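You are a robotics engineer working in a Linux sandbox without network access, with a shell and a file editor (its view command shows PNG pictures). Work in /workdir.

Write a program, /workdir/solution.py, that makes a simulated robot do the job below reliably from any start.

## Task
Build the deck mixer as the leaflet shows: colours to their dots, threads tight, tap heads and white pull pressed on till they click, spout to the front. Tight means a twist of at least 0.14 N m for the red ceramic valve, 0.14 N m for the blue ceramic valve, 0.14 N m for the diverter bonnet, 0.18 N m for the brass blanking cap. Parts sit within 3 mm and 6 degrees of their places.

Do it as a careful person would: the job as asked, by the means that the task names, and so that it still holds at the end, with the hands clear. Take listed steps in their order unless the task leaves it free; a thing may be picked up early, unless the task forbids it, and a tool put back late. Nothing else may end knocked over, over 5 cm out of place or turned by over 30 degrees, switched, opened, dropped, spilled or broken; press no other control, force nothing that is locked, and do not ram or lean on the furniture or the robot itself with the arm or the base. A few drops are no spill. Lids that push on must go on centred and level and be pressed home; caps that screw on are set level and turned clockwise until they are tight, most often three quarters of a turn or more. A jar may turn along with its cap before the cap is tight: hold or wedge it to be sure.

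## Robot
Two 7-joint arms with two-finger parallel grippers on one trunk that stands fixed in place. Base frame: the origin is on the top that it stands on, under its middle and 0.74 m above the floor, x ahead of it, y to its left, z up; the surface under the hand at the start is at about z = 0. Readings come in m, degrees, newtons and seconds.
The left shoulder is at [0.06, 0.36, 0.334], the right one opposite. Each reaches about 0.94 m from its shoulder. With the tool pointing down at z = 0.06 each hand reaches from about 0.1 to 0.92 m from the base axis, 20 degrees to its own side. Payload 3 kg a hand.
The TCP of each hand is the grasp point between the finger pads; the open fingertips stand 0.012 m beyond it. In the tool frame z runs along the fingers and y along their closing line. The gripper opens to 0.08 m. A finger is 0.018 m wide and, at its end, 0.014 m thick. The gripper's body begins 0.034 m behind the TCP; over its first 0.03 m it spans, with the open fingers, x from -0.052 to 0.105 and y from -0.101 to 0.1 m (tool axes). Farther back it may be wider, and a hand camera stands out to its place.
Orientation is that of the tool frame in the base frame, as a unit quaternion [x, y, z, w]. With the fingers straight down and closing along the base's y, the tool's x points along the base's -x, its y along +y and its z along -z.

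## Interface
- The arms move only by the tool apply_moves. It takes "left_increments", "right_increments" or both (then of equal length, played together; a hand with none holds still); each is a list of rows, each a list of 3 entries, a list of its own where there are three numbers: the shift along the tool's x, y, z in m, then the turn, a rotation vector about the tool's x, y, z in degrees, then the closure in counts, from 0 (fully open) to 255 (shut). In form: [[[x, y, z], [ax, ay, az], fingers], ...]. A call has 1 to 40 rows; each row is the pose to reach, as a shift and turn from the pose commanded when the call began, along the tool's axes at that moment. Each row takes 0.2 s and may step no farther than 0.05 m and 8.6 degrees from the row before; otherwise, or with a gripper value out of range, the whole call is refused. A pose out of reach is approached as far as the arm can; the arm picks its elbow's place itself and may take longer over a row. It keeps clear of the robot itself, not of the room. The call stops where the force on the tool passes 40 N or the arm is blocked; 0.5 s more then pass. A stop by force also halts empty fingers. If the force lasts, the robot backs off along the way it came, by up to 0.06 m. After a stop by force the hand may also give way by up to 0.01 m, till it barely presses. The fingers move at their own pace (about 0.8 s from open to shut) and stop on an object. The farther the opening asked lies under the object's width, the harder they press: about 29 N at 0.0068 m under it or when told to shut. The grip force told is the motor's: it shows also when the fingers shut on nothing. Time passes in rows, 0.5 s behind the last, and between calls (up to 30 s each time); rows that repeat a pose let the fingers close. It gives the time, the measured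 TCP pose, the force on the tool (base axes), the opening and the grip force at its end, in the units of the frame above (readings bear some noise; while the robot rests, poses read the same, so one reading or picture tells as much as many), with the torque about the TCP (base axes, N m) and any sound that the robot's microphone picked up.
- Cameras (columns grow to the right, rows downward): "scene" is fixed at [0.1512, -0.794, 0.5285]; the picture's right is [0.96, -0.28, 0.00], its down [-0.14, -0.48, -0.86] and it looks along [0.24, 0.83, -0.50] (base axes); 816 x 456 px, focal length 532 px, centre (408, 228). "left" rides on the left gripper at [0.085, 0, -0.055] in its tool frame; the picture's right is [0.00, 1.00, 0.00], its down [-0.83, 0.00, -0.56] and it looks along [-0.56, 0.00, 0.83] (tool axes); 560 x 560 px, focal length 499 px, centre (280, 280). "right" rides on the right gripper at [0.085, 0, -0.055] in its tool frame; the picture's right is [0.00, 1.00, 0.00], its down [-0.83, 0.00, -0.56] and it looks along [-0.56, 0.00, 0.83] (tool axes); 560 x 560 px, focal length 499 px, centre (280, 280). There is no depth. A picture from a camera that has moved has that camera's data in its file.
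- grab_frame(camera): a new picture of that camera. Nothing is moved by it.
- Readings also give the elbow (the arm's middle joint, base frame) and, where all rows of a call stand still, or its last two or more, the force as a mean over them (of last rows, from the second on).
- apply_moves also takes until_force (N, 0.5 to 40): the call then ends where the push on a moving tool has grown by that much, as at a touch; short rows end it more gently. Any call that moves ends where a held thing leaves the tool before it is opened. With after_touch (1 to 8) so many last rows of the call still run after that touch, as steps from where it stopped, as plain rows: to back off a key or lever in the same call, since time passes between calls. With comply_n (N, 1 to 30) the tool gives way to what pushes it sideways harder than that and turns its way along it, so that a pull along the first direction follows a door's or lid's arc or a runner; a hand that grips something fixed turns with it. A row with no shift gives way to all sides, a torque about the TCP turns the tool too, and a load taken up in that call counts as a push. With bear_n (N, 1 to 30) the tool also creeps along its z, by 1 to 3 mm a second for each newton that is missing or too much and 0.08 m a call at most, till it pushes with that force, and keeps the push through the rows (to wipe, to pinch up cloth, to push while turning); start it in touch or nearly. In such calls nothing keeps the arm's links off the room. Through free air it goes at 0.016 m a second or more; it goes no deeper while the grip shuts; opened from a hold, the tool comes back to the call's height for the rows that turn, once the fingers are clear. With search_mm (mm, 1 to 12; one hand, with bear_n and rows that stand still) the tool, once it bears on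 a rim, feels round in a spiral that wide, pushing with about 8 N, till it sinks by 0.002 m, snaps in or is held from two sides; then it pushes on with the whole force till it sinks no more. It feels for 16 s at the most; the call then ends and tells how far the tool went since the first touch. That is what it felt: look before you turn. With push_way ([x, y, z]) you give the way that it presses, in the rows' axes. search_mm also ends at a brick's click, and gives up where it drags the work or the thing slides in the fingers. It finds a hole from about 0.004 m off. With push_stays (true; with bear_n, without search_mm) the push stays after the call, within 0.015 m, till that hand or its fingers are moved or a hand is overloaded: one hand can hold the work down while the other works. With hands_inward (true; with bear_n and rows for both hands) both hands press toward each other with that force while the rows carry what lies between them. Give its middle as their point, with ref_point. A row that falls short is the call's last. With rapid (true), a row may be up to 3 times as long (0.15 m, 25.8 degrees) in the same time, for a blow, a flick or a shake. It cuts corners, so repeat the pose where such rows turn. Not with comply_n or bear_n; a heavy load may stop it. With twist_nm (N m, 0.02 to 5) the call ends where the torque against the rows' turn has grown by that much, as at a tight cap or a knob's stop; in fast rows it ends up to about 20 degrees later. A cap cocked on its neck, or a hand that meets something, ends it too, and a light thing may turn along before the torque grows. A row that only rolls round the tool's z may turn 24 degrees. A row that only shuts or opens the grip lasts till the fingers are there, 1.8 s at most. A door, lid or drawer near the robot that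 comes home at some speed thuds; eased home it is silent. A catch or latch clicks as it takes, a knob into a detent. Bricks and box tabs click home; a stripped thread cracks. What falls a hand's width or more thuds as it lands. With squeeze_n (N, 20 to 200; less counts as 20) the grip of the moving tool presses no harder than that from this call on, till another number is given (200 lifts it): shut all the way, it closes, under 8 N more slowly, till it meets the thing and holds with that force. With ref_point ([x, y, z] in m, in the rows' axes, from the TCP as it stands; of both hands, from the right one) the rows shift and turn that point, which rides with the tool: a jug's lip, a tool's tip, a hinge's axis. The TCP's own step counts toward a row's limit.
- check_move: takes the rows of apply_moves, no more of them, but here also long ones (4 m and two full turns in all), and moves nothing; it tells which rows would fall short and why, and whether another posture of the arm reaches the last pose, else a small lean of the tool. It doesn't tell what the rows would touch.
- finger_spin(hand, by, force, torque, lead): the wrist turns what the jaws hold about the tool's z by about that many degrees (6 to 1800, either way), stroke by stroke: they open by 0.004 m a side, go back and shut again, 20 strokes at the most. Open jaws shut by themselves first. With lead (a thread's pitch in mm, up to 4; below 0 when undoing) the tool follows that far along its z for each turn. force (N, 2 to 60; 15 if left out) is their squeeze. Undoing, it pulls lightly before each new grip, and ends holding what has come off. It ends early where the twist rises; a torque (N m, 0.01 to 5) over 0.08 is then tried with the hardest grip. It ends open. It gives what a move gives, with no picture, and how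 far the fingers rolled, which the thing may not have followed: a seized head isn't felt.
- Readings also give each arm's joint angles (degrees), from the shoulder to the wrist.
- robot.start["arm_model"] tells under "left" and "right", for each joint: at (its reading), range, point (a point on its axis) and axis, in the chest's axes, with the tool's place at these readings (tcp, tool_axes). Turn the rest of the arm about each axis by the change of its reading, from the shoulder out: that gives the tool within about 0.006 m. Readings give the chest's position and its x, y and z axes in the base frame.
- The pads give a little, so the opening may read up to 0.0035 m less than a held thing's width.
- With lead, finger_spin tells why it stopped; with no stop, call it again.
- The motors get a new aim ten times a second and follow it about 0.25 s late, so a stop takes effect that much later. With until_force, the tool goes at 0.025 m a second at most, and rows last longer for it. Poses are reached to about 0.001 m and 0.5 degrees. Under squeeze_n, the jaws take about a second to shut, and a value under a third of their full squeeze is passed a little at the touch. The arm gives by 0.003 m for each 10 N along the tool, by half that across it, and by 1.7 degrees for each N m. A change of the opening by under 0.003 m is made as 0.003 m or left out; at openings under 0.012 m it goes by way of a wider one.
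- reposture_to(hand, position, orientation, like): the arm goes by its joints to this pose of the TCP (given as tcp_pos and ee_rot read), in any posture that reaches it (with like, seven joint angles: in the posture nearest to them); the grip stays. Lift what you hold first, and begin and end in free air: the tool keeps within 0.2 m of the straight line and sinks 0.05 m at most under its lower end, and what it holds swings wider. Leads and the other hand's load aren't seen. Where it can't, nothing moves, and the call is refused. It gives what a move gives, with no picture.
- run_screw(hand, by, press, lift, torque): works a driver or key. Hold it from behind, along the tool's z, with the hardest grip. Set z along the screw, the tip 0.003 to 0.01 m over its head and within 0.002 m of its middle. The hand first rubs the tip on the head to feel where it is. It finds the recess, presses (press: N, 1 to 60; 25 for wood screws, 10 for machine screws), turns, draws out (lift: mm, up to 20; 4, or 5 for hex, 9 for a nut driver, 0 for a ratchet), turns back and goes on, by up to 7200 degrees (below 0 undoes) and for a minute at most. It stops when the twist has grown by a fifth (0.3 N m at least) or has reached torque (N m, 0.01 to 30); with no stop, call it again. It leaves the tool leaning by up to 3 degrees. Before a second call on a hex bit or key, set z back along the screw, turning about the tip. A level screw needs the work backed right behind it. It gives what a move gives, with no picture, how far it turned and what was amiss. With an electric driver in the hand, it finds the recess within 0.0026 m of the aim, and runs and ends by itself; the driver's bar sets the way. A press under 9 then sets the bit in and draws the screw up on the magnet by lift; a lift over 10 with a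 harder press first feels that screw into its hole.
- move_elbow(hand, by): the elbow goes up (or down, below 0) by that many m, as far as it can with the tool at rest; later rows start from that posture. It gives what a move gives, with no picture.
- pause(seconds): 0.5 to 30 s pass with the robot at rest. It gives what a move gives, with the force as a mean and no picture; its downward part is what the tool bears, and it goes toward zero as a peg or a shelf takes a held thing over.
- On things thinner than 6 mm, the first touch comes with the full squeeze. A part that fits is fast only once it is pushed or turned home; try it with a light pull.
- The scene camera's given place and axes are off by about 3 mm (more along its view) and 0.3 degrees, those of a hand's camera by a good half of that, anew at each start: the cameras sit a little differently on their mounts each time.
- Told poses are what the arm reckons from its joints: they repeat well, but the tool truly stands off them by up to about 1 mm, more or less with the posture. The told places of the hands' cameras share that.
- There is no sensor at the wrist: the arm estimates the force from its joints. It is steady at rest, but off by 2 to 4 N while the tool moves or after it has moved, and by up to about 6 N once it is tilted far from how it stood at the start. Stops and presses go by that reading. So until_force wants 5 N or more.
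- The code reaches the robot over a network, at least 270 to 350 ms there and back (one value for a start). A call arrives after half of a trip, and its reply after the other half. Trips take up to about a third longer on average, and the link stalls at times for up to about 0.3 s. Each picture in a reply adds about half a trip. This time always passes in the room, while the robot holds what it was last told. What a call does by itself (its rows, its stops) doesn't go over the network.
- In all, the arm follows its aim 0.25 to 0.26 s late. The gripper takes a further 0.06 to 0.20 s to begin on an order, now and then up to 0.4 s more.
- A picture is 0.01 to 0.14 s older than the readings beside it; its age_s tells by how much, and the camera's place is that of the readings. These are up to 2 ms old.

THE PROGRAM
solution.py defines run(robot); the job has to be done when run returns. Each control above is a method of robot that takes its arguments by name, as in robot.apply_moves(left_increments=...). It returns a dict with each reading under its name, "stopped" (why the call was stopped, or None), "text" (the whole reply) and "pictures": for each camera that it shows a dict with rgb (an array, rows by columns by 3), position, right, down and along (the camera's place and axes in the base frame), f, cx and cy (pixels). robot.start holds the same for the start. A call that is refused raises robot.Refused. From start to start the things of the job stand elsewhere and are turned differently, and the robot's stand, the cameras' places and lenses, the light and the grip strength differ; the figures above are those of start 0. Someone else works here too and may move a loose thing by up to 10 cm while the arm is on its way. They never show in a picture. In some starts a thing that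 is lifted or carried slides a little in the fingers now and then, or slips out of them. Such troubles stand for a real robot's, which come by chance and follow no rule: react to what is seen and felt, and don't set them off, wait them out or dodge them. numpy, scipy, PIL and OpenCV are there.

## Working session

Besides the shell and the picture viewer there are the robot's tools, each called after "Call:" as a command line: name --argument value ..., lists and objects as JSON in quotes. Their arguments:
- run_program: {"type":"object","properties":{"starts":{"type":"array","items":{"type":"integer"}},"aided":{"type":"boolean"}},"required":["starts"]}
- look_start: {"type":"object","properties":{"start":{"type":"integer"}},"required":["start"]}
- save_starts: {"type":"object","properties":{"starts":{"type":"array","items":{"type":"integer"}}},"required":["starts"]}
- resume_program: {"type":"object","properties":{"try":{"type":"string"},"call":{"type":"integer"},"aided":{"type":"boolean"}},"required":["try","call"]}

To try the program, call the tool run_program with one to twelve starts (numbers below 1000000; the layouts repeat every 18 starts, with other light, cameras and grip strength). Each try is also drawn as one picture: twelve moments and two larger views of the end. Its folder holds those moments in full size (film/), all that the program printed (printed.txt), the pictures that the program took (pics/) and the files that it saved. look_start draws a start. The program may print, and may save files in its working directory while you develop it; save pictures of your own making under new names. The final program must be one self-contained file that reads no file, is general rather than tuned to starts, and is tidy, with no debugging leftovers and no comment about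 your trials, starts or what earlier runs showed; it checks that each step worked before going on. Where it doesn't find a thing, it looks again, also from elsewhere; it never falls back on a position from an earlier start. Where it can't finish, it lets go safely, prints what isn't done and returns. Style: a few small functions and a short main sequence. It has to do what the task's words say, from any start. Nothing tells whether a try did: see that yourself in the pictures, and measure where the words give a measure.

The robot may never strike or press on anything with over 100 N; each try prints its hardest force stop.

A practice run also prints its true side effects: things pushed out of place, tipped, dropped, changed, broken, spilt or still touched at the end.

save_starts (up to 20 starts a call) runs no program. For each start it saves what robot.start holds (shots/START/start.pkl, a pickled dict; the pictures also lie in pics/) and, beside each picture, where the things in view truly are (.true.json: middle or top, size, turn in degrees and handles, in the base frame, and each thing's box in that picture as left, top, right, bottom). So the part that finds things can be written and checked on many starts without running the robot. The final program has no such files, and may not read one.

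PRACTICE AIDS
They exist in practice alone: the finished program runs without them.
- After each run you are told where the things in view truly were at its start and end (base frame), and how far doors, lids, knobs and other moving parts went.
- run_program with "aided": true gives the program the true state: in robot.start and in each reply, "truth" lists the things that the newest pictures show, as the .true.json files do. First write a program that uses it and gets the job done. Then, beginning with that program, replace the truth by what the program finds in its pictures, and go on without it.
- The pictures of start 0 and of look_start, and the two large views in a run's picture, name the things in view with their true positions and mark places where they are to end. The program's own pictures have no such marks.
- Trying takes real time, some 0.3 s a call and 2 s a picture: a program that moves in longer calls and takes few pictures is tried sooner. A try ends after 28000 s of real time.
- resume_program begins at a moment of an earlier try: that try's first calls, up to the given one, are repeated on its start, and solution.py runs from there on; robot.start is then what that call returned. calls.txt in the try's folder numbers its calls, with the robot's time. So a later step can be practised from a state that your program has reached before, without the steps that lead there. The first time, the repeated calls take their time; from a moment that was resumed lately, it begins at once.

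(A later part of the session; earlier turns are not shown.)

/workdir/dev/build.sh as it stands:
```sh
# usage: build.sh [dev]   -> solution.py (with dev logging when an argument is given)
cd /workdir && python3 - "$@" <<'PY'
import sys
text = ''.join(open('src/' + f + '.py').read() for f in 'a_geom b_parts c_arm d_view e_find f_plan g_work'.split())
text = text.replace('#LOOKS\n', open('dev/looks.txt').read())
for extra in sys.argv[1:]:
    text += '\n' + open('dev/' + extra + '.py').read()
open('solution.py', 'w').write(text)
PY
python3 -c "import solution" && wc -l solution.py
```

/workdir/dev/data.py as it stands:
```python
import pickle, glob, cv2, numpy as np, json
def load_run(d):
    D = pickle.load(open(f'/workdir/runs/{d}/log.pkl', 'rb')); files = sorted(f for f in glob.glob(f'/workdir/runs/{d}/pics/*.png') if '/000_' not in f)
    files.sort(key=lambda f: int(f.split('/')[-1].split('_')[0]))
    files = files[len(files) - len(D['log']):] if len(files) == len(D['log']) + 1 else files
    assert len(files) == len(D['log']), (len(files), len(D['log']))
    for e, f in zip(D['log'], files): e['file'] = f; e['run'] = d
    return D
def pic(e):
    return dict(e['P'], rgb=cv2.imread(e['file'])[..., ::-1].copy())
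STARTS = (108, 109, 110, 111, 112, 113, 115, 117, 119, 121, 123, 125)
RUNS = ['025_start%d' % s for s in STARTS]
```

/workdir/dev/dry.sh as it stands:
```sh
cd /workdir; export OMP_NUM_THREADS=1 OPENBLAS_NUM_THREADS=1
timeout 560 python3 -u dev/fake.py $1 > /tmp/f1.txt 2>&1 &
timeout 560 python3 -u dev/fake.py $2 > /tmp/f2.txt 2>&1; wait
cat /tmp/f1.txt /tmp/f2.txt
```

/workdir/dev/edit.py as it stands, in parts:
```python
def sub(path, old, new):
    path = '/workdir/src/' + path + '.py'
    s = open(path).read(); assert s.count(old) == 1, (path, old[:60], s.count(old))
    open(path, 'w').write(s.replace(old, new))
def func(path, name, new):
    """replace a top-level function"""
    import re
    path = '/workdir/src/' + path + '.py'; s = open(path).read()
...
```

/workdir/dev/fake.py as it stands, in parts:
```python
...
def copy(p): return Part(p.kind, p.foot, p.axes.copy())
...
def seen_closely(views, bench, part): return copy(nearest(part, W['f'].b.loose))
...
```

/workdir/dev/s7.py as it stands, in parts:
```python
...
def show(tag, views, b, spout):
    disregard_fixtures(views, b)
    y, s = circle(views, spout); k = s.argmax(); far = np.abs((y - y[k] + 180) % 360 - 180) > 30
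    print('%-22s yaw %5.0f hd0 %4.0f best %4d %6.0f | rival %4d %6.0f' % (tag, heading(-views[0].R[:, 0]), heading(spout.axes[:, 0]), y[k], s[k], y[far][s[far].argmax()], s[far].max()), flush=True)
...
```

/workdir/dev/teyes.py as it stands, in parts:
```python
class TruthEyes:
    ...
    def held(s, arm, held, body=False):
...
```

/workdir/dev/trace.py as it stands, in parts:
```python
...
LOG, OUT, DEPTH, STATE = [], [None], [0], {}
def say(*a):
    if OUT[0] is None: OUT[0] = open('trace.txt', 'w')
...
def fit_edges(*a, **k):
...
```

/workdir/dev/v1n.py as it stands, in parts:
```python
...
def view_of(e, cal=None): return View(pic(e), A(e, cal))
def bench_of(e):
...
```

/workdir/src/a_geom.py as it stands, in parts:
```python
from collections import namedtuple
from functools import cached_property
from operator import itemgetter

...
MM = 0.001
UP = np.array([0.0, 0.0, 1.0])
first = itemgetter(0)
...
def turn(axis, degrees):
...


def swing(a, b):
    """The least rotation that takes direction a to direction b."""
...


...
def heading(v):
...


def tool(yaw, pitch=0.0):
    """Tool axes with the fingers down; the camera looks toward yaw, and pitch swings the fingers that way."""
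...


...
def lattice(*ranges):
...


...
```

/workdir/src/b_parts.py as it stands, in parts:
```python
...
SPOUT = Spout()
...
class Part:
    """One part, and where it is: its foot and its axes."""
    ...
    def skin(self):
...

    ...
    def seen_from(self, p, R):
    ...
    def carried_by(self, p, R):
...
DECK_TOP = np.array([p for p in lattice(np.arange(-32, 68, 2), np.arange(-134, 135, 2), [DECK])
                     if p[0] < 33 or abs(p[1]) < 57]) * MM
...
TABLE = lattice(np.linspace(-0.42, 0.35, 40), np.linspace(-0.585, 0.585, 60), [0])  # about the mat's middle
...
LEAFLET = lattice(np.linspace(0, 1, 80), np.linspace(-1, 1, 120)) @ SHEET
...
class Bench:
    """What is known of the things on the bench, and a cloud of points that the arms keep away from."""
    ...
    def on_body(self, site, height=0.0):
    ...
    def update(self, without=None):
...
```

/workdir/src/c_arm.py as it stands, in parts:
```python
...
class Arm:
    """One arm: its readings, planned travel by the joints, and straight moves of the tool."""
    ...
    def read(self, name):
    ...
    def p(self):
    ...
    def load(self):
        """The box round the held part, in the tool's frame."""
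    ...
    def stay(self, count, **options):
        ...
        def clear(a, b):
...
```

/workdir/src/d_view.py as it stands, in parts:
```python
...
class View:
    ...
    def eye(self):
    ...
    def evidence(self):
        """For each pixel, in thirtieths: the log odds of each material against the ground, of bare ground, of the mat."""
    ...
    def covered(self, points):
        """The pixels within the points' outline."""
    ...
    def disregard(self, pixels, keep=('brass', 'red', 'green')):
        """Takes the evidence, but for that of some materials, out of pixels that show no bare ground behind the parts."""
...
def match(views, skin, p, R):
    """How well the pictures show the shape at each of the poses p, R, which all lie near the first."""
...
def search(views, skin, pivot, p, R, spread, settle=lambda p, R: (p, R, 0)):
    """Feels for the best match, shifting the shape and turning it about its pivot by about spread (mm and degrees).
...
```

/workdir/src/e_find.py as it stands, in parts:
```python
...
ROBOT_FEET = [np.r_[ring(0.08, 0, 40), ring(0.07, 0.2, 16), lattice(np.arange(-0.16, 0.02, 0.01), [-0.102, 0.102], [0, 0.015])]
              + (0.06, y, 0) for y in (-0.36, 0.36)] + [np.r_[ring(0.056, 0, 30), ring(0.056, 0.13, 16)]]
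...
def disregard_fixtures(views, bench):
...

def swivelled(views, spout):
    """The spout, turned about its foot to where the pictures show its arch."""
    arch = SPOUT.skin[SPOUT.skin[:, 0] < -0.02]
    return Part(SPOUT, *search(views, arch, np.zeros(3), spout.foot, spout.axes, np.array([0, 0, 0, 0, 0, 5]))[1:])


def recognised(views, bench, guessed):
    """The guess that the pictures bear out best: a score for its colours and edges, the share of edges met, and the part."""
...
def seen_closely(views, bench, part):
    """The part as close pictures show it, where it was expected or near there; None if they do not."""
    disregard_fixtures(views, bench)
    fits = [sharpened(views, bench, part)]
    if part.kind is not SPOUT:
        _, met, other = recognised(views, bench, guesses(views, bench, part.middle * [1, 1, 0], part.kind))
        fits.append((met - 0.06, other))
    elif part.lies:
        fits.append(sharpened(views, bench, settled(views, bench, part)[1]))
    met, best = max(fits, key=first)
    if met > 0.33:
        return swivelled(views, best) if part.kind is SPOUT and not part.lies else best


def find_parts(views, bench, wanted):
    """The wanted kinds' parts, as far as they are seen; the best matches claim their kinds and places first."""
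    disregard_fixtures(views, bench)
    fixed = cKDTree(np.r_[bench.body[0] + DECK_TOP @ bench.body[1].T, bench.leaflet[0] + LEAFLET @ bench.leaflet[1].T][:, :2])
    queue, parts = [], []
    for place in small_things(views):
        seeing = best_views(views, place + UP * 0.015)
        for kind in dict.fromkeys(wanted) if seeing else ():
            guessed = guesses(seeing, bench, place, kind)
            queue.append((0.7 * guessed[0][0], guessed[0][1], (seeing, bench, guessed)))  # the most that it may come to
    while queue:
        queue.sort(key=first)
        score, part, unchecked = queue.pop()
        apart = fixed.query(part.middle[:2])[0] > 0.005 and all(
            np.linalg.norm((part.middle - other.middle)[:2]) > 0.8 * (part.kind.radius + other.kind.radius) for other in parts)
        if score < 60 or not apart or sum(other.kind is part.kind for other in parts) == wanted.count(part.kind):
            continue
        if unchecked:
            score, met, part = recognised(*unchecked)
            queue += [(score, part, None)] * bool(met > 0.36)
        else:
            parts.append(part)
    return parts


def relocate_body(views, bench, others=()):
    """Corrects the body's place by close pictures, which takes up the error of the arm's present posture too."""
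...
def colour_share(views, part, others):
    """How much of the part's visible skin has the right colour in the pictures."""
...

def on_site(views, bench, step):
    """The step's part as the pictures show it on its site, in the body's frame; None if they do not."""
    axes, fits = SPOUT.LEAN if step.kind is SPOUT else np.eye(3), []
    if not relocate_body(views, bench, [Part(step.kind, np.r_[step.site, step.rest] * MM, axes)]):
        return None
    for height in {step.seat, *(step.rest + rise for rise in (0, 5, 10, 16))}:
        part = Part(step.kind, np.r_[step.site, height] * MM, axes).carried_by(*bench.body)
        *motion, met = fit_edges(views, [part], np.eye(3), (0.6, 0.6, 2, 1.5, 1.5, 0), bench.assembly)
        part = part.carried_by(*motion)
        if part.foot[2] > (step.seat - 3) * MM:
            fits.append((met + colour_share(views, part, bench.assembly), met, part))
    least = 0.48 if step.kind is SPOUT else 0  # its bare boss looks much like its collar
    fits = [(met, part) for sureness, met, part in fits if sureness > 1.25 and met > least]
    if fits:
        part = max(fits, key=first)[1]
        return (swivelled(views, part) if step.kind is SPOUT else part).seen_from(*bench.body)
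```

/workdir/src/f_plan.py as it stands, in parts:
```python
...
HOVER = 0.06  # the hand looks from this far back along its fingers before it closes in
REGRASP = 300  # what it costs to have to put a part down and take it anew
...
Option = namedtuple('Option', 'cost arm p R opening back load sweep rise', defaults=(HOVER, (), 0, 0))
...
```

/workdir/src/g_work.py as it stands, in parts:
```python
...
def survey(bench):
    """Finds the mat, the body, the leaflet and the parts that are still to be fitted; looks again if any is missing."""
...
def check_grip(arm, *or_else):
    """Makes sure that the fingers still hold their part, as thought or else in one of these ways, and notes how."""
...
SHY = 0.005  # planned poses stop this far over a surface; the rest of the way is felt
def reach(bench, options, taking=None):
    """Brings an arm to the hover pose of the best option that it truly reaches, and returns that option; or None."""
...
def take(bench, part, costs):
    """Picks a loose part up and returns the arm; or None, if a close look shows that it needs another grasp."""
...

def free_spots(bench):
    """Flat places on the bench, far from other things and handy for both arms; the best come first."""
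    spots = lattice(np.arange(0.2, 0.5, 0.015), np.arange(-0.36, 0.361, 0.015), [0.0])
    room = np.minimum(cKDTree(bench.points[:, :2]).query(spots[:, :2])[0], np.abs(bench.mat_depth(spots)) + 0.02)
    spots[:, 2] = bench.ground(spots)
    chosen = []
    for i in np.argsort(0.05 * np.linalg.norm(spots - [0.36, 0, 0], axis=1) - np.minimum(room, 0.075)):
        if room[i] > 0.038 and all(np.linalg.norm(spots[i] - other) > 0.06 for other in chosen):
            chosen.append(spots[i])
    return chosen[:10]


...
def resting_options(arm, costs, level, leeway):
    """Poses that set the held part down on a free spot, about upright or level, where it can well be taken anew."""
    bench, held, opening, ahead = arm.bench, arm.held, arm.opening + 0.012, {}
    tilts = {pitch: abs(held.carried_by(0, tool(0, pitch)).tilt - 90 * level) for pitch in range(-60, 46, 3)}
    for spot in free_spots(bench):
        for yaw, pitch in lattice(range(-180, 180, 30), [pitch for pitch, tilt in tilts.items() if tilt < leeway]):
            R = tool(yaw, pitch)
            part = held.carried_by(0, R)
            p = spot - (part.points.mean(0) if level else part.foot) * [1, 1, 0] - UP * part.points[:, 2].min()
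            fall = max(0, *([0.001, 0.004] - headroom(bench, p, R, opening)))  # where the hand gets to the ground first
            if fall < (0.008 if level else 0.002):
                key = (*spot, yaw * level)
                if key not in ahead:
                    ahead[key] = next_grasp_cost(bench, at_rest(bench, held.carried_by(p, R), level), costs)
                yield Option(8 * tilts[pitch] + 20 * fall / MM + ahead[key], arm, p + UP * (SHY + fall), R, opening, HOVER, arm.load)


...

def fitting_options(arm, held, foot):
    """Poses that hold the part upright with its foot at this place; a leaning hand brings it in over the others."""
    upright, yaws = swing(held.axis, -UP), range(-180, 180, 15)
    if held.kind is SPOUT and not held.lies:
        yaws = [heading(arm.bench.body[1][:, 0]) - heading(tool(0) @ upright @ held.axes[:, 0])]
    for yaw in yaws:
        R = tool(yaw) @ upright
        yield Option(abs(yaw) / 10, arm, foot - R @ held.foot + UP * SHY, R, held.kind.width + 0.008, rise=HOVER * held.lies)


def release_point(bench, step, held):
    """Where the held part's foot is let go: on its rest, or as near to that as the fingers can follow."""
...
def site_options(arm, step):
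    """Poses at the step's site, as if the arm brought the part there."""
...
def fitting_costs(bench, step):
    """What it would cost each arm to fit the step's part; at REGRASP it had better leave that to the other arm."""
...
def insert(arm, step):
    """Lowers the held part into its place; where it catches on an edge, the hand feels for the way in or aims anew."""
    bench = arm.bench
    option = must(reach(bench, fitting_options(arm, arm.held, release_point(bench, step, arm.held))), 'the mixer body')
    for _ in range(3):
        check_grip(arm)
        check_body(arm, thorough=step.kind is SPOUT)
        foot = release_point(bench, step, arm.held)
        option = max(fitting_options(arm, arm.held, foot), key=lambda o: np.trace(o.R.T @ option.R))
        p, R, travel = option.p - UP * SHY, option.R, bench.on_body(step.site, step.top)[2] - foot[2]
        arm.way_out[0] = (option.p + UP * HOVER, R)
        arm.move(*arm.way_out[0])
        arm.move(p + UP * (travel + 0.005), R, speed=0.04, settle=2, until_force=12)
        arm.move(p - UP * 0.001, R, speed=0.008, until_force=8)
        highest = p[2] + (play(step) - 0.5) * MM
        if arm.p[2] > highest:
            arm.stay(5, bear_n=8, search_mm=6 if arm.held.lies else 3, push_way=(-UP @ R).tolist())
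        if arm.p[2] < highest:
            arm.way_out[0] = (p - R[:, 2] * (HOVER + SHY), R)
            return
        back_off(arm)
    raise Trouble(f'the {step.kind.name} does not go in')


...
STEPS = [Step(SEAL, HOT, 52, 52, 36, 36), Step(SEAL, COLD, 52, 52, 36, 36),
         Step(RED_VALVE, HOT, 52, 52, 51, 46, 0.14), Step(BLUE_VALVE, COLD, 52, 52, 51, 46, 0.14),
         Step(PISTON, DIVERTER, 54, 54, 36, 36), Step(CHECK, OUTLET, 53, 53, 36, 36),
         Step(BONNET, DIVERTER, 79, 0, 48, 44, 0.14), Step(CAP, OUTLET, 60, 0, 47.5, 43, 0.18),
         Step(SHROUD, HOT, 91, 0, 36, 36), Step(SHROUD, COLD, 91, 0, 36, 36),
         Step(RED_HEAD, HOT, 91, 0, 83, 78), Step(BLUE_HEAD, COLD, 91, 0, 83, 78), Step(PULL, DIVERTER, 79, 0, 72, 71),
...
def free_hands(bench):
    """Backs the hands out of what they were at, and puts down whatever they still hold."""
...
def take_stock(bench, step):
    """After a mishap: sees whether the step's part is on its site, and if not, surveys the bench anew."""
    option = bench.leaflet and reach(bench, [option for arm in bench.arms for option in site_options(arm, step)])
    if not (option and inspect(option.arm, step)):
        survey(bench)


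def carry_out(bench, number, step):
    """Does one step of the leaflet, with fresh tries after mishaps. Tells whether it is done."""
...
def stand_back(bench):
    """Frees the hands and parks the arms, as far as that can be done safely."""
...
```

```bash
cd /workdir; cat > /tmp/ed.py <<'EOF'
exec(open('/workdir/dev/edit.py').read())
sub('a_geom', "from collections import namedtuple\n", "from collections import namedtuple\nfrom copy import copy\n")
func('e_find', 'disregard_fixtures', '''def without_fixtures(views, bench):
    """Copies of the views that disregard the fixtures and what lies beyond the table."""
    leaflet = bench.leaflet[0] + np.r_[LEAFLET[::7], LEAFLET[::7] * [1.45, 1, 0]] * [1, 1.02, 1] @ bench.leaflet[1].T
    deck = np.r_[DECK_TOP[::3], DECK_TOP[::3] * [1, 1, 0.2]]
    body = [bench.body[0] + piece @ bench.body[1].T for piece in (deck[deck[:, 0] < 0.033], deck[deck[:, 0] > 0.03])]
    views = [copy(view) for view in views]
    for view in views:
        view.evidence = view.evidence.copy()
        view.disregard(~view.covered(bench.mat[0] + TABLE))
        for points in [leaflet] + body + ROBOT_FEET:
            view.disregard(view.covered(points))
        for part in bench.assembly:
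            view.disregard(view.covered(part.points), keep=())
    return views
''')
sub('e_find', '''None if they do not."""
    disregard_fixtures(views, bench)
''', '''None if they do not."""
    views = without_fixtures(views, bench)
''')
sub('e_find', '''kinds and places first."""
    disregard_fixtures(views, bench)
''', '''kinds and places first."""
    views = without_fixtures(views, bench)
''')
func('e_find', 'swivelled', '''def swivelled(views, spout):
    """The spout, turned about its foot to where the pictures show its arch."""
    arch = SPOUT.skin[SPOUT.skin[:, 0] < -0.02]
    axes = max((turn(UP, yaw) @ spout.axes for yaw in range(0, 360, 15)),
               key=lambda axes: match(views, arch, spout.foot[None], axes[None])[0])
    return Part(SPOUT, *search(views, arch, np.zeros(3), spout.foot, axes, np.array([0, 0, 0, 0, 0, 5]))[1:])
''')
func('e_find', 'on_site', '''def on_site(views, bench, step):
    """The step's part as the pictures show it on its site, in the body's frame; None if they do not."""
    expected = Part(step.kind, np.r_[step.site, step.rest] * MM, SPOUT.LEAN if step.kind is SPOUT else np.eye(3))
    if not relocate_body(views, bench, [expected]):
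        return None
    expected, least, fits = expected.carried_by(*bench.body), 0, []
    if step.kind is SPOUT:  # its bare boss looks much like its collar
        plain, least = without_fixtures(views, bench), 0.48
        expected = swivelled(plain, expected)
    for height in {step.seat, *(step.rest + rise for rise in (0, 5, 10, 16))}:
        part = Part(step.kind, bench.on_body(step.site, height), expected.axes)
        *motion, met = fit_edges(views, [part], np.eye(3), (0.6, 0.6, 2, 1.5, 1.5, 0), bench.assembly)
        part = part.carried_by(*motion)
        if part.foot[2] > (step.seat - 3) * MM and met > least and met + colour_share(views, part, bench.assembly) > 1.25:
            fits.append((met, part))
    if fits:
        part = max(fits, key=first)[1]
        return (swivelled(plain, part) if step.kind is SPOUT else part).seen_from(*bench.body)
''')
func('g_work', 'fitting_options', '''def fitting_options(arm, held, foot):
    """Poses that hold the part upright with its foot at this place; a leaning hand brings it in over the others.

    A spout that does not point to the front will have to be taken anew.
    """
    upright, aimed = swing(held.axis, -UP), held.kind is SPOUT and not held.lies
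    best = heading(arm.bench.body[1][:, 0]) - heading(tool(0) @ upright @ held.axes[:, 0]) if aimed else 0
    for yaw in range(-180, 180, 15):
        R, cost = tool(best + yaw) @ upright, abs(yaw) / 10 + REGRASP * (aimed and yaw != 0)
        yield Option(cost, arm, foot - R @ held.foot + UP * SHY, R, held.kind.width + 0.008, rise=HOVER * held.lies)
''')
sub('g_work', '''def free_spots(bench):
    """Flat places on the bench, far from other things and handy for both arms; the best come first."""
    spots = lattice(np.arange(0.2, 0.5, 0.015), np.arange(-0.36, 0.361, 0.015), [0.0])
    room = np.minimum(cKDTree(bench.points[:, :2]).query(spots[:, :2])[0], np.abs''', '''def free_spots(bench, margin):
    """Flat places on the bench, far from other things and handy for both arms; the best come first."""
    spots = lattice(np.arange(0.2, 0.5, 0.015), np.arange(-0.36, 0.361, 0.015), [0.0])
    room = np.minimum(cKDTree(bench.points[:, :2]).query(spots[:, :2])[0] - margin, np.abs''')
sub('g_work', "    for spot in free_spots(bench):\n", "    for spot in free_spots(bench, 0.09 * (held.kind is SPOUT and leeway < 90)):  # a spout topples and sprawls\n")
sub('g_work', '''    option = bench.leaflet and reach(bench, [option for arm in bench.arms for option in site_options(arm, step)])
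''', '''    option = bench.leaflet and reach(bench, [option._replace(p=option.p + UP * (HOVER - 0.01), back=0.01)
                                             for arm in bench.arms for option in site_options(arm, step)])
''')
sub('g_work', '''    for _ in range(3):
        check_grip(arm)
''', '''    for attempt in range(3):
        check_grip(arm)
''')
sub('g_work', '''            arm.stay(5, bear_n=8, search_mm=6 if arm.held.lies else 3, push_way=(-UP @ R).tolist())
''', '''            unsure = step.kind is SPOUT and (attempt or arm.held.lies)
            arm.stay(5, bear_n=8, search_mm=6 if unsure else 3, push_way=(-UP @ R).tolist())
''')
EOF
python3 /tmp/ed.py; grep -n "disregard_fixtures\|free_spots" src/*.py dev/*.py | cut -c1-150; cat dev/edit.py; cat dev/trace.py
```

```text
src/g_work.py:163:def free_spots(bench, margin):
src/g_work.py:192:    for spot in free_spots(bench, 0.09 * (held.kind is SPOUT and leeway < 90)):  # a spout topples and sprawls
dev/fake.py:37:                s.b.update(); foot = max(free_spots(s.b), key=lambda x: abs(x[1] - s.b.body[0][1])); s.b.loose.append(Part(kind, foot, 
dev/lastonly.py:24:            spot = free_spots(bench)[RND.integers(6)]
dev/s2.py:25:        views = [V(i) for i in idx]; disregard_fixtures(views, bench)
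dev/s3.py:13:    views = [view_of(log[i]) for i in g]; bench = bench_of(log[g[0]]); part = bench.loose[0]; disregard_fixtures(views, bench)
dev/s4.py:9:    disregard_fixtures(views, b); s = settled(views, b, part)[1]
dev/s7.py:8:    disregard_fixtures(views, b)
dev/s8.py:3:b = Bench(); b.mat = find_mat(views); b.body = find_body(views, b); b.leaflet = find_leaflet(views, b); disregard_fixtures(views, b)
def sub(path, old, new):
    path = '/workdir/src/' + path + '.py'
    s = open(path).read(); assert s.count(old) == 1, (path, old[:60], s.count(old))
    open(path, 'w').write(s.replace(old, new))
def func(path, name, new):
    """replace a top-level function"""
    import re
    path = '/workdir/src/' + path + '.py'; s = open(path).read()
    m = re.search(r'^def %s\(.*?(?=^\S|\Z)' % name, s[:], re.S | re.M)
    m = re.compile(r'^def %s\(.*?\n(?=\n\n\S|\Z)' % name, re.S | re.M).search(s); assert m, name
    open(path, 'w').write(s[:m.start()] + new.lstrip('\n') + s[m.end():])
# ---- development logging only
import pickle, time, signal, sys, traceback, functools
np.set_printoptions(precision=4, suppress=True, linewidth=250)
LOG, OUT, DEPTH, STATE = [], [None], [0], {}
def say(*a):
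    if OUT[0] is None: OUT[0] = open('trace.txt', 'w')
    print('  ' * DEPTH[0] + ' '.join(str(x) for x in a), file=OUT[0], flush=True)
def pack(p): return p and (p.kind.name, p.foot.copy(), p.axes.copy())
def show(x):
    if isinstance(x, Part): return '<%s foot %s mid %s tilt %.1f hd %.0f>' % (x.kind.name, (x.foot / MM).round(1), (x.middle / MM).round(1), x.tilt, heading(x.axes[:, 0 if x.kind is SPOUT else 2]))
    if isinstance(x, Arm): return x.hand
    if isinstance(x, Step): return '%s@%s' % (x.kind.name, x.site)
    if isinstance(x, Option): return '<c%.0f %s p %s yaw %.0f lean %.0f>' % (x.cost, x.arm.hand, (x.p / MM).round(1), heading(-x.R[:, 0]), angle(x.R[:, 2], -UP))
    if isinstance(x, dict): return {show(k): show(v) for k, v in x.items()}
    if isinstance(x, (float, np.floating)): return round(float(x), 4)
    if isinstance(x, (int, bool, np.bool_, type(None), str)): return x
    if isinstance(x, list) and x and isinstance(x[0], View): return '%d views' % len(x)
    return '.'
QUIET = ('head pan', 'stops so far', 'left_', 'right_', 'chest', 'clock', 'stopped', 'left joints', 'right joints')
_call = Arm.call
def call(self, control, **a):
    STATE['n'] = STATE.get('n', 0) + 1
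    try: rep = _call(self, control, **a)
    except Trouble as t: say('REFUSED', t, self.q, np.round(a.get('like', 0)), self.p, a.get('position')); raise
    STATE['clock'] = self.readings['clock']
    extra = [l for l in rep['text'].split('\n') if l and not l.startswith(QUIET)]
    opts = {k: v for k, v in a.items() if k in ('until_force', 'twist_nm', 'bear_n', 'search_mm', 'squeeze_n')}
    if control != 'grab_frame' and (opts or rep['stopped'] or extra):
        say('    t%.0f' % STATE['clock'], self.hand[0], control[:5], opts, (self.p / MM).round(1), 'yaw %.1f' % heading(-self.R[:, 0]), 'F', self.read('wrist_force'), 'Tz', self.read('ft_torque')[2], 'w', self.opening, 'g', self.read('gripper_force'), (rep['stopped'] or '')[:110], ' | '.join(extra)[:200])
    if control == 'grab_frame':
        P = dict(rep['pictures'][self.hand]); P.pop('rgb'); b = self.bench
        f, names = sys._getframe(1), []
        while f: names.append(f.f_code.co_name); f = f.f_back
        tag = '/'.join(n for n in names[::-1] if n in TRACED + ['sweep'])
        LOG.append(dict(tag=tag, P=P, hand=self.hand, p=self.p, R=self.R, opening=self.opening, q={x.hand: x.q for x in b.arms}, truth=rep.get('truth'), clock=STATE['clock'],
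                        held=pack(self.held), shift=self.camera_shift.copy(), mat_tone=self.mat_tone, body=b.body, mat=b.mat, leaflet=b.leaflet, holder=b.holder,
                        loose=[pack(x) for x in b.loose], fitted=[pack(x) for x in b.fitted], step=STATE.get('step')))
        if 'sweep' not in tag:
            T = sorted((t for t in rep.get('truth') or [] if 'yaw' in t), key=lambda t: np.linalg.norm(t['centre'] - self.p - self.R[:, 2] * 0.04))
            T = [t for t in T if 'body' not in t['name']][:1] + [t for t in T if 'body' in t['name']][:1]
            say('    pic %d t%.0f' % (len(LOG) - 1, STATE['clock']), [(t['name'], (np.array(t['centre']) / MM).round(1).tolist(), t['foot_top_z'], t['yaw'], t['tilt']) for t in T])
    return rep
Arm.call = call
TRACED = 'survey take_stock free_hands stand_back carry_out place fetch fitting_costs take put_down insert inspect drive_home screw press twist_borne reach close_in check_grip check_body seen_closely on_site in_fingers relocate_body colour_share'.split()
LEAVES = 'fitting_costs reach close_in twist_borne seen_closely in_fingers relocate_body colour_share'.split()
def traced(name):
    f = globals()[name]
    def g(*a, **k):
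        t0 = time.process_time(); args = [s for s in map(show, a) if s != '.']
        if name == 'carry_out': STATE['step'] = a[1] if isinstance(a[1], int) else 0
        if name not in LEAVES: say(name, *args, 't%.0f' % STATE.get('clock', 0))
        DEPTH[0] += 1
        try: r = f(*a, **k)
        except Trouble as t:
            DEPTH[0] -= 1; say('!!', name, 'TROUBLE', t); raise
        DEPTH[0] -= 1
        if name == 'survey':
            b = a[0]
            for n in ('mat', 'body', 'leaflet'): say('  ', n, getattr(b, n)[0] / MM, 'yaw %.2f' % heading(getattr(b, n)[1][:, 0]))
            for x in b.loose: say('  ', show(x))
            say('   cameras', [x.camera_shift / MM for x in b.arms])
        more = ['body', a[1].body[0] / MM, 'yaw %.2f' % heading(a[1].body[1][:, 0]), 'met %.2f' % STATE['met']] if name == 'relocate_body' else ['met %.2f' % STATE['met']] if name in ('colour_share',) else []
        if name == 'reach' and r: more = [r.arm.q.round(0)]
        if name in LEAVES or r is not None: say(name, '->', show(r), *more, 'cpu %.1f' % (time.process_time() - t0))
        return r
    g.__name__ = name; globals()[name] = g
for _name in TRACED: traced(_name)
_fit_edges = fit_edges
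def fit_edges(*a, **k):
    r = _fit_edges(*a, **k); STATE['met'] = r[2]
    if sys._getframe(1).f_code.co_name in ('in_fingers', 'sharpened') and STATE.get('step') is not None: say('met %.2f' % r[2])
    return r
def _alarm(*a): raise SystemExit('watchdog')
_run = run
def run(robot):
    signal.signal(signal.SIGALRM, _alarm); signal.alarm(7000)
    t0 = time.time()
    try: _run(robot)
    except BaseException: say(traceback.format_exc()); print(traceback.format_exc()[-600:])
    say('END clock', STATE.get('clock'), 'calls', STATE.get('n'), 'pics', len(LOG), 'cpu %.0f real %.0f' % (time.process_time(), time.time() - t0))
    pickle.dump(dict(model=robot.start.get('arm_model'), chest=robot.start['chest position'], log=LOG), open('log.pkl', 'wb'))
```

```bash
cd /workdir; sed -i 's/free_spots(s.b)/free_spots(s.b, 0)/' dev/fake.py; sed -i 's/free_spots(bench)/free_spots(bench, 0)/' dev/lastonly.py
cat > dev/s9.py <<'EOF'
exec(open('/workdir/dev/v1n.py').read())
def sh2(p): return p and 'foot %s tilt %.1f hd %.1f' % ((p.foot / MM).round(1), p.tilt, heading(p.axes[:, 0]))
_fe = fit_edges; M = []
def fit_edges(v, parts, *a):
    r = _fe(v, parts, *a)
    if parts[0].kind is SPOUT: M.append(round(float(r[2]), 2))
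    return r
for r in sys.argv[1:]:
    D = load_run(r); log = D['log']; i = 0
    while i < len(log) - 2:
        e = log[i]; M.clear()
        if len(e['fitted']) == 13 and not e['held'] and all(x['tag'] == e['tag'] and not x['held'] for x in log[i:i + 3]) and 'sweep' not in e['tag'] and (e['tag'].endswith('take') or 'inspect' in e['tag']):
            b = bench_of(e); views = [view_of(x) for x in log[i:i + 3]]; t0 = time.process_time()
            if e['tag'].endswith('take'):
                sp = [p for p in b.loose if p.kind is SPOUT][0]
                print(r[4:], int(e['clock']), 'take', sh2(sp), '->', sh2(seen_closely(views, b, sp)), M, '%.1fs' % (time.process_time() - t0), flush=True)
            else:
                print(r[4:], int(e['clock']), 'site', sh2(on_site(views, b, STEPS[13])), M, '%.1fs' % (time.process_time() - t0), flush=True)
            i += 3
        else: i += 1
EOF
export OMP_NUM_THREADS=1; (python3 dev/s9.py $(ls runs | grep -E '^039_') > /tmp/a.txt 2>&1 &  python3 dev/s9.py $(ls runs | grep -E '^03[68]_') > /tmp/b.txt 2>&1; wait); cat /tmp/a.txt /tmp/b.txt
```

```text
start189 2046 take foot [ 442.1 -501.2    6.6] tilt 3.3 hd 0.4 -> foot [ 441.5 -499.6    6.6] tilt 3.3 hd 1.0 [0.56] 0.5s
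start189 2105 site None [0.33, 0.4, 0.45, 0.28] 4.4s
start189 2204 take foot [424.4  -5.4  12.9] tilt 52.7 hd -5.6 -> foot [424.4 -11.2  14. ] tilt 42.4 hd -3.0 [0.67, 0.37] 0.6s
start189 2250 site foot [ 0.5 -0.1 37.7] tilt 3.1 hd 44.1 [0.77, 0.78, 0.78, 0.78] 4.6s
start189 2278 take foot [ 300.2 -195.8   37.8] tilt 3.5 hd -27.5 -> foot [ 298.5 -194.8   37.8] tilt 3.5 hd 41.2 [0.53] 0.5s
start189 2469 site foot [ 0.3  0.7 37. ] tilt 3.6 hd 42.5 [0.67, 0.67, 0.66, 0.56] 5.0s
start189 2487 take foot [ 299.5 -195.7   37.1] tilt 3.7 hd 21.6 -> foot [ 299.1 -195.1   37.1] tilt 3.7 hd 36.2 [0.5] 0.5s
start189 2651 site None [0.35, 0.38, 0.43, 0.28] 4.3s
start189 2752 take foot [419.9 -76.1  14.9] tilt 60.0 hd 129.0 -> foot [421.9 -76.3  15.6] tilt 63.4 hd 129.4 [0.57, 0.57] 0.6s
start189 2823 take foot [305.9  90.7  51.3] tilt 90.0 hd -119.9 -> None [0.08, 0.06] 0.6s
start189 2843 site None [0.26, 0.46, 0.28, 0.27] 4.4s
start189 2948 take foot [302.9  65.3  24.1] tilt 93.2 hd -113.5 -> foot [303.9  64.2  23.2] tilt 92.9 hd -113.5 [0.59, 0.59] 0.5s
start189 3055 site foot [ 0.2  0.4 36.6] tilt 3.5 hd 0.0 [0.63, 0.64, 0.64, 0.53] 4.8s
start190 1772 take foot [ 441.9 -401.     6.6] tilt 3.3 hd -0.7 -> foot [ 442.1 -400.4    6.6] tilt 3.3 hd 0.6 [0.51] 0.4s
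start190 1822 site foot [ 0.8  0.  37.3] tilt 4.2 hd -2.4 [0.66, 0.65, 0.51, 0.4] 4.8s
start191 1933 take foot [ 441.7 -450.2    6.6] tilt 3.3 hd 0.6 -> foot [ 441.7 -449.8    6.6] tilt 3.3 hd 0.8 [0.55] 0.4s
start191 1984 site foot [ 0.9 -0.1 37.3] tilt 3.9 hd 0.9 [0.7, 0.71, 0.56, 0.46] 4.5s
start193 2084 take foot [ 440.4 -501.9    6.6] tilt 3.3 hd -0.2 -> foot [ 439.9 -499.4    6.6] tilt 3.3 hd 0.4 [0.53] 0.4s
start194 1751 take foot [ 441.9 -200.     6.6] tilt 3.3 hd 0.3 -> foot [ 441.8 -200.     6.6] tilt 3.3 hd 0.7 [0.57] 0.4s
start194 1801 site foot [ 1.2 -0.  35.9] tilt 4.4 hd 1.2 [0.69, 0.68, 0.58, 0.43] 4.6s
start195 1707 take foot [ 429.3 -408.8    6.6] tilt 3.3 hd -1.0 -> foot [ 429.2 -408.6    6.6] tilt 3.3 hd 0.1 [0.59] 0.4s
start195 1758 site foot [ 0.5 -0.2 37.2] tilt 3.7 hd 1.1 [0.72, 0.73, 0.71, 0.71] 4.5s
start202 2001 site foot [ 0.9 -0.2 36.2] tilt 4.0 hd 1.3 [0.69, 0.69, 0.57, 0.44] 4.3s
start203 1833 take foot [ 441.7 -300.1    6.6] tilt 3.3 hd 0.2 -> foot [ 440.9 -299.8    6.6] tilt 3.3 hd 0.8 [0.57] 0.4s
start203 1884 site foot [ 0.9 -0.2 36.8] tilt 4.0 hd 1.1 [0.74, 0.75, 0.64, 0.62] 4.8s
start204 2189 take foot [ 390.1 -246.5    6.6] tilt 3.3 hd 0.1 -> foot [ 390.8 -249.6    6.6] tilt 3.3 hd 0.8 [0.57] 0.4s
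start204 2240 site foot [ 0.4 -0.1 37.7] tilt 4.0 hd 1.3 [0.71, 0.69, 0.6, 0.43] 4.8s
start210 1906 site foot [ 1.2 -0.  36.2] tilt 4.5 hd 1.3 [0.7, 0.68, 0.57, 0.55] 5.0s
start214 1950 take foot [ 442.1 -501.9    6.6] tilt 3.3 hd 0.7 -> foot [ 441.5 -501.3    6.6] tilt 3.3 hd 0.2 [0.5] 0.4s
start215 2327 take foot [ 438.7 -408.9    6.6] tilt 3.3 hd 2.3 -> foot [ 438.  -407.9    6.6] tilt 3.3 hd 3.0 [0.55] 0.4s
start215 2379 site foot [ 1.   0.3 36.4] tilt 3.8 hd 1.7 [0.69, 0.69, 0.54, 0.54] 4.8s
start180 1823 site foot [ 0.7 -0.  37. ] tilt 4.0 hd 1.9 [0.7, 0.68, 0.59, 0.44] 5.0s
start181 1753 take foot [ 450.4 -386.5    6.6] tilt 3.3 hd 0.3 -> foot [ 450.8 -386.2    6.6] tilt 3.3 hd 0.7 [0.49] 0.4s
start181 1807 site foot [ 0.6  0.  37.3] tilt 4.0 hd 1.6 [0.65, 0.63, 0.55, 0.51] 4.8s
start182 2043 take foot [ 445.1 -394.3    6.6] tilt 3.3 hd 0.6 -> foot [ 444.4 -394.4    6.6] tilt 3.3 hd 1.7 [0.5] 0.4s
start182 2093 site foot [ 0.6 -0.  37.7] tilt 4.2 hd 1.2 [0.67, 0.67, 0.49, 0.53] 4.8s
start183 2283 take foot [ 439.6 -498.1    6.6] tilt 3.3 hd -1.0 -> foot [ 440.4 -499.4    6.6] tilt 3.3 hd 1.6 [0.6] 0.4s
start184 2316 site foot [ 0.8 -0.2 36.9] tilt 4.3 hd 0.0 [0.67, 0.66, 0.65, 0.42] 4.5s
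start185 1640 take foot [ 441.6 -299.7    6.6] tilt 3.3 hd -1.2 -> foot [ 441.1 -299.2    6.6] tilt 3.3 hd 0.8 [0.56] 0.4s
start185 1689 site foot [ 0.8 -0.1 37.1] tilt 4.1 hd -1.8 [0.76, 0.76, 0.74, 0.63] 4.7s
start186 2178 take foot [ 389.2 -250.7    6.6] tilt 3.3 hd -0.7 -> foot [ 390.4 -250.5    6.6] tilt 3.3 hd 0.0 [0.6] 0.4s
start186 2230 site foot [ 1.4 -0.4 35.5] tilt 4.1 hd 1.1 [0.69, 0.69, 0.68, 0.45] 4.6s
start187 1950 site foot [ 0.7  0.3 37.2] tilt 4.1 hd 0.2 [0.71, 0.71, 0.61, 0.41] 4.7s
start188 1693 take foot [ 441.  -400.5    6.6] tilt 3.3 hd -0.3 -> foot [ 440.6 -400.     6.6] tilt 3.3 hd 1.8 [0.59] 0.4s
start188 1747 site foot [ 0.4  0.2 36.9] tilt 3.7 hd 1.4 [0.71, 0.71, 0.62, 0.58] 4.6s
start192 2308 site foot [ 0.6 -0.4 37.6] tilt 3.7 hd 2.3 [0.68, 0.68, 0.59, 0.67] 4.7s
start196 1882 take foot [ 442.2 -501.3    6.6] tilt 3.3 hd 1.1 -> foot [ 441.3 -499.8    6.6] tilt 3.3 hd -0.1 [0.5] 0.4s
start197 2127 take foot [ 437.8 -409.     6.6] tilt 3.3 hd 1.0 -> foot [ 437.6 -408.4    6.6] tilt 3.3 hd 2.8 [0.52] 0.4s
start197 2178 site foot [ 0.9  0.1 36.9] tilt 4.1 hd 0.8 [0.68, 0.68, 0.58, 0.43] 4.5s
start184 2372 site None [0.57, 0.38, 0.31, 0.33] 4.2s
start184 2477 take foot [ 353.1 -307.    23.5] tilt 92.9 hd -41.6 -> foot [ 350.6 -304.5   24.1] tilt 93.7 hd -40.0 [0.54, 0.54] 0.5s
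start184 2496 take foot [ 351.3 -305.8   24. ] tilt 93.8 hd -43.2 -> foot [ 350.2 -304.4   23.8] tilt 92.9 hd -39.5 [0.52, 0.52] 0.6s
start184 2589 take foot [428.7 206.5  22. ] tilt 90.0 hd -89.9 -> foot [427.9 206.5  24.7] tilt 93.5 hd -89.6 [0.72, 0.72] 0.5s
start184 2660 take foot [250.2 -45.4  35.3] tilt 0.2 hd -87.0 -> foot [249.7 -44.9  35.3] tilt 0.2 hd -107.2 [0.37] 0.4s
start184 2731 site foot [ 1.3 -0.2 36.1] tilt 3.7 hd -18.0 [0.68, 0.67, 0.61, 0.56] 4.7s
start184 2750 take foot [251.  -44.7  37.8] tilt 3.5 hd -17.7 -> foot [250.  -45.   37.8] tilt 3.5 hd -18.7 [0.63] 0.5s
start184 2798 site foot [ 0.7  0.  37.4] tilt 3.8 hd 0.3 [0.67, 0.67, 0.64, 0.4] 4.5s
start184 2816 take foot [249.6 -44.9  38.7] tilt 3.3 hd -0.8 -> foot [250.  -44.8  38.7] tilt 3.3 hd 1.8 [0.6] 0.4s
start184 2861 site None [0.55, 0.44, 0.32, 0.33] 4.1s
start184 2958 take foot [392.5  47.7  18.4] tilt 82.4 hd -72.9 -> foot [387.1  46.2  16.7] tilt 70.5 hd -73.3 [0.34, 0.53] 0.6s
start184 2990 site None [0.57, 0.4, 0.33, 0.35] 4.1s
start184 3087 take foot [392.5  47.8  18.6] tilt 82.6 hd -73.0 -> foot [386.9  46.6  16.6] tilt 70.4 hd -73.0 [0.3, 0.53] 0.5s
start184 3117 site None [0.48, 0.52, 0.32, 0.32] 4.0s
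start184 3213 take foot [391.6  47.5  19.9] tilt 85.8 hd -74.7 -> foot [386.8  46.4  17.2] tilt 70.7 hd -72.6 [0.26, 0.55] 0.5s
start184 3244 site None [0.52, 0.46, 0.42, 0.33] 3.8s
start184 3340 take foot [386.1  45.   17.5] tilt 80.3 hd -72.4 -> foot [387.   46.5  16.6] tilt 70.4 hd -73.6 [0.55, 0.55] 0.5s
start184 3372 site None [0.35, 0.4, 0.34, 0.34] 3.9s
start184 3465 take foot [386.3  45.3  17.3] tilt 80.0 hd -73.0 -> foot [386.6  46.4  16.9] tilt 70.4 hd -73.1 [0.56, 0.56] 0.5s
start184 3497 site None [0.63, 0.6, 0.46, 0.31] 3.9s
start184 3595 take foot [384.5  45.   20. ] tilt 85.8 hd -72.6 -> foot [387.   46.4  16.5] tilt 70.5 hd -73.2 [0.54, 0.54] 0.6s
start184 3625 site None [0.51, 0.37, 0.33, 0.33] 4.0s
start184 3720 take foot [388.5  46.4  19.8] tilt 85.4 hd -72.1 -> foot [387.1  46.5  16.5] tilt 70.2 hd -71.8 [0.46, 0.25] 0.5s
start184 3751 site None [0.61, 0.39, 0.35, 0.34] 4.0s
start184 3847 take foot [392.4  47.8  18.3] tilt 82.2 hd -73.2 -> foot [387.   46.4  17. ] tilt 70.5 hd -73.1 [0.29, 0.53] 0.5s
start184 3879 site None [0.54, 0.39, 0.34, 0.34] 4.0s
start184 3975 take foot [389.4  43.7  24.6] tilt 95.4 hd -70.9 -> foot [386.5  46.3  17. ] tilt 71.1 hd -67.7 [0.25, 0.5] 0.5s
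```

```bash
cd /workdir; cat > dev/s10.py <<'EOF'
exec(open('/workdir/dev/v1n.py').read())
_fe = fit_edges; M = []
def fit_edges(v, parts, axes, spread, others=()):
    r = _fe(v, parts, axes, spread, others)
    if parts[0].kind is SPOUT:
        part = parts[0].carried_by(*r[:2])
        M.append('%.2f+%.2f z%.0f' % (r[2], colour_share(v, part, others), part.foot[2] / MM)); M.append(heading(part.axes[:, 0]).round())
    return r
for r in sys.argv[1:]:
    D = load_run(r); log = D['log']; i = 0
    while i < len(log) - 2:
        e = log[i]; M.clear()
        if len(e['fitted']) == 13 and not e['held'] and all(x['tag'] == e['tag'] and not x['held'] for x in log[i:i + 3]) and 'inspect' in e['tag']:
            b = bench_of(e); views = [view_of(x) for x in log[i:i + 3]]
            print(r[4:], int(e['clock']), bool(on_site(views, b, STEPS[13])), M[::2], M[1:2], flush=True)
            i += 3
        else: i += 1
EOF
export OMP_NUM_THREADS=1; (python3 dev/s10.py 039_start189 039_start190 039_start195 039_start194 036_start184 036_start181 036_start186 > /tmp/a.txt 2>&1 &  python3 dev/s10.py 038_start184 > /tmp/b.txt 2>&1; wait); cat /tmp/a.txt /tmp/b.txt
```

```text
start189 2105 False ['0.33+0.76 z44', '0.40+0.78 z36', '0.45+0.76 z34', '0.28+0.81 z48'] [np.float64(-148.0)]
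start189 2250 True ['0.77+0.90 z38', '0.78+0.91 z38', '0.78+0.90 z38', '0.78+0.90 z38'] [np.float64(42.0)]
start189 2469 True ['0.67+0.90 z37', '0.67+0.90 z37', '0.66+0.90 z37', '0.56+0.91 z37'] [np.float64(39.0)]
start189 2651 False ['0.35+0.70 z44', '0.38+0.77 z36', '0.43+0.73 z32', '0.28+0.82 z48'] [np.float64(-158.0)]
start189 2843 False ['0.26+0.84 z40', '0.46+0.74 z40', '0.28+0.82 z46', '0.27+0.84 z48'] [np.float64(90.0)]
start189 3055 True ['0.63+0.89 z37', '0.64+0.89 z37', '0.64+0.89 z37', '0.53+0.88 z37'] [np.float64(4.0)]
start190 1822 True ['0.66+0.76 z38', '0.65+0.76 z38', '0.51+0.80 z45', '0.40+0.77 z52'] [np.float64(-4.0)]
start195 1758 True ['0.72+0.79 z39', '0.73+0.79 z38', '0.71+0.76 z39', '0.71+0.78 z39'] [np.float64(1.0)]
start194 1801 True ['0.69+0.79 z38', '0.68+0.80 z38', '0.58+0.80 z39', '0.43+0.78 z52'] [np.float64(1.0)]
start184 2316 True ['0.67+0.82 z38', '0.66+0.82 z38', '0.65+0.82 z38', '0.42+0.85 z51'] [np.float64(-0.0)]
start181 1807 True ['0.65+0.79 z38', '0.63+0.80 z38', '0.55+0.82 z39', '0.51+0.80 z40'] [np.float64(2.0)]
start186 2230 True ['0.69+0.81 z37', '0.69+0.82 z37', '0.68+0.81 z37', '0.45+0.83 z51'] [np.float64(1.0)]
start184 2372 False ['0.57+0.64 z28', '0.38+0.79 z33', '0.31+0.82 z47', '0.33+0.82 z47'] [np.float64(168.0)]
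start184 2731 True ['0.68+0.73 z37', '0.67+0.72 z37', '0.61+0.75 z38', '0.56+0.75 z39'] [np.float64(-20.0)]
start184 2798 True ['0.67+0.82 z38', '0.67+0.81 z38', '0.64+0.81 z38', '0.40+0.83 z52'] [np.float64(4.0)]
start184 2861 False ['0.55+0.67 z28', '0.44+0.78 z36', '0.32+0.85 z47', '0.33+0.84 z48'] [np.float64(174.0)]
start184 2990 False ['0.57+0.78 z29', '0.40+0.79 z37', '0.33+0.82 z48', '0.35+0.81 z47'] [np.float64(171.0)]
start184 3117 False ['0.48+0.70 z29', '0.52+0.66 z28', '0.32+0.81 z48', '0.32+0.83 z48'] [np.float64(179.0)]
start184 3244 False ['0.52+0.66 z27', '0.46+0.74 z36', '0.42+0.63 z28', '0.33+0.75 z48'] [np.float64(-173.0)]
start184 3372 False ['0.35+0.63 z46', '0.40+0.78 z34', '0.34+0.77 z48', '0.34+0.76 z48'] [np.float64(158.0)]
start184 3497 False ['0.63+0.64 z28', '0.60+0.66 z29', '0.46+0.71 z27', '0.31+0.79 z48'] [np.float64(-177.0)]
start184 3625 False ['0.51+0.60 z28', '0.37+0.80 z37', '0.33+0.76 z48', '0.33+0.76 z48'] [np.float64(167.0)]
start184 3751 False ['0.61+0.67 z28', '0.39+0.79 z36', '0.35+0.81 z48', '0.34+0.81 z48'] [np.float64(170.0)]
start184 3879 False ['0.54+0.74 z29', '0.39+0.81 z32', '0.34+0.80 z47', '0.34+0.81 z48'] [np.float64(166.0)]
```

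```bash
cd /workdir; python3 - <<'EOF'
exec(open('/workdir/dev/edit.py').read())
sub('e_find', "plain, least = without_fixtures(views, bench), 0.48", "plain, least = without_fixtures(views, bench), 0.54")
EOF
cat > dev/last2.py <<'EOF'
# practice only: from a resumed moment just before the last step, fit the spout; then put it down, and fit it again
def _run(robot):
    bench, readings = Bench(), dict(robot.start)
    readings.setdefault('arm_model', pickle.load(open('/workdir/runs/039_start189/log.pkl', 'rb'))['model'])
    bench.arms = [Arm(robot, hand, readings, bench) for hand in ('left', 'right')]
    bench.fitted = [Part(s.kind, np.r_[s.site, s.seat] * MM, np.eye(3)) for s in STEPS[:13]]
    for arm in bench.arms:
        if arm.p[2] < 0.25: arm.way_out = [(arm.p * [1, 1, 0] + UP * 0.25, arm.R)]
    STATE['step'] = 13
    survey(bench)
    for cycle in range(2):
        ok = carry_out(bench, 13, STEPS[13]); print('cycle', cycle, 'fitted' if ok else 'FAILED', STATE['clock'])
        if not ok or cycle: break
        last = bench.fitted.pop(); bench.loose = [Part(SPOUT, last.foot, SPOUT.LEAN).carried_by(*bench.body)]; bench.update()
        costs, arm = fitting_costs(bench, STEPS[13]), None
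        while not arm: arm = take(bench, bench.loose[0], costs)
        say('STRESS put down'); free_hands(bench); take_stock(bench, STEPS[13])
    stand_back(bench)
EOF
grep -n "" runs/039_start189/calls.txt | awk 'NR<3'; grep -nE " 20(2[0-9]|3[0-9])\.[0-9]" runs/039_start189/calls.txt | head -20; sh dev/build.sh trace && sh dev/dry.sh "9" "16"
```

```text
1:1 1.4 s apply_moves
2:2 2.4 s apply_moves
1093:1093 2020.3 s apply_moves
1094:1094 2022.3 s apply_moves
1095:1095 2024.8 s apply_moves
1096:1096 2027.2 s apply_moves
1097:1097 2029.4 s apply_moves
1098:1098 2029.8 s grab_frame
1099:1099 2032.2 s apply_moves
1100:1100 2033.2 s apply_moves
1101:1101 2035.3 s reposture_to
1102:1102 2038.0 s reposture_to
1902 solution.py
=== layout 9
The mixer is built.
=== done 9 clock 1520 cpu 198
=== layout 16
The mixer is built.
=== done 16 clock 1380 cpu 147
```

```bash
cd /workdir; sh dev/build.sh last2 trace
```

```text
1921 solution.py
```

Call:
resume_program --try "039_start189" --call 1098 --aided false

```text
start 189: the program ran to its end; ended at 3924 s after 876 calls; force stops 0; side effects: none; picture: runs/040_start189/film.png
truly, at the start (base frame, m): chrome mixer body middle [0.317, -0.195, 0.034], turned -90.0 degrees; black seat seal middle [0.172, -0.039, 0.005], turned 175.0 degrees; chrome shroud middle [0.194, 0.048, 0.023], turned 169.0 degrees; chrome shroud middle [0.399, -0.615, 0.019], turned 93.0 degrees; diverter piston middle [0.441, -0.169, 0.028], turned -158.0 degrees; green check valve middle [0.426, -0.288, 0.018], turned 92.0 degrees; swivel spout middle [0.391, -0.5, 0.068], turned -90.0 degrees; red ceramic valve middle [0.31, -0.57, 0.012], turned -5.0 degrees; red tap head middle [0.33, 0.09, 0.019], turned -90.0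 degrees; blue ceramic valve middle [0.204, 0.124, 0.019], turned -161.0 degrees; blue tap head middle [0.255, -0.515, 0.019], turned -90.0 degrees; diverter bonnet middle [0.5, 0.053, 0.011], turned 55.0 degrees; white diverter pull middle [0.4, 0.12, 0.015], turned -124.0 degrees; brass blanking cap middle [0.424, -0.243, 0.017], turned 82.0 degrees; mixer leaflet middle [0.606, -0.224, 0.133], turned -92.0 degrees; green parts board middle [0.345, -0.195, 0.015], turned -90.0 degrees
truly, at the end (base frame, m): chrome mixer body middle [0.315, -0.195, 0.034], turned -90.0 degrees; chrome shroud middle [0.3, -0.095, 0.055], turned 19.0 degrees; chrome shroud middle [0.298, -0.294, 0.055], turned 172.0 degrees; diverter piston middle [0.341, -0.16, 0.057], turned -114.0 degrees; swivel spout middle [0.391, -0.5, 0.068], turned -90.0 degrees; red tap head middle [0.3, -0.095, 0.091], turned -75.0 degrees; blue tap head middle [0.298, -0.295, 0.091], turned 120.0 degrees; diverter bonnet middle [0.341, -0.159, 0.052], turned 52.0 degrees; white diverter pull middle [0.341, -0.16, 0.08], turned -94.0 degrees; brass blanking cap middle [0.341, -0.231, 0.053], turned 118.0 degrees
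black seat seal: no black seat seal is to be seen
black seat seal: no black seat seal is to be seen
black seat seal: no black seat seal is to be seen
black seat seal: no black seat seal is to be seen
black seat seal: no black seat seal is to be seen
black seat seal: no black seat seal is to be seen
black seat seal: no black seat seal is to be seen
black seat seal: no black seat seal is to be seen
black seat seal: no black seat seal is to be seen
Not done: black seat seal, black seat seal, red ceramic valve, blue ceramic valve, diverter piston, green check valve, diverter bonnet, brass blanking cap, chrome shroud, chrome shroud, red tap head, blue tap head, white diverter pull, swivel spout
```

```bash
cd /workdir; ls runs | tail -3; sh dev/build.sh trace last2; tail -22 solution.py | head -8; grep -n "^_run = run\|^def _run" solution.py
```

```text
039_start214
039_start215
040_start189
1921 solution.py
    except BaseException: say(traceback.format_exc()); print(traceback.format_exc()[-600:])
    say('END clock', STATE.get('clock'), 'calls', STATE.get('n'), 'pics', len(LOG), 'cpu %.0f real %.0f' % (time.process_time(), time.time() - t0))
    pickle.dump(dict(model=robot.start.get('arm_model'), chest=robot.start['chest position'], log=LOG), open('log.pkl', 'wb'))

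# practice only: from a resumed moment just before the last step, fit the spout; then put it down, and fit it again
def _run(robot):
    bench, readings = Bench(), dict(robot.start)
    readings.setdefault('arm_model', pickle.load(open('/workdir/runs/039_start189/log.pkl', 'rb'))['model'])
1895:_run = run
1905:def _run(robot):
```

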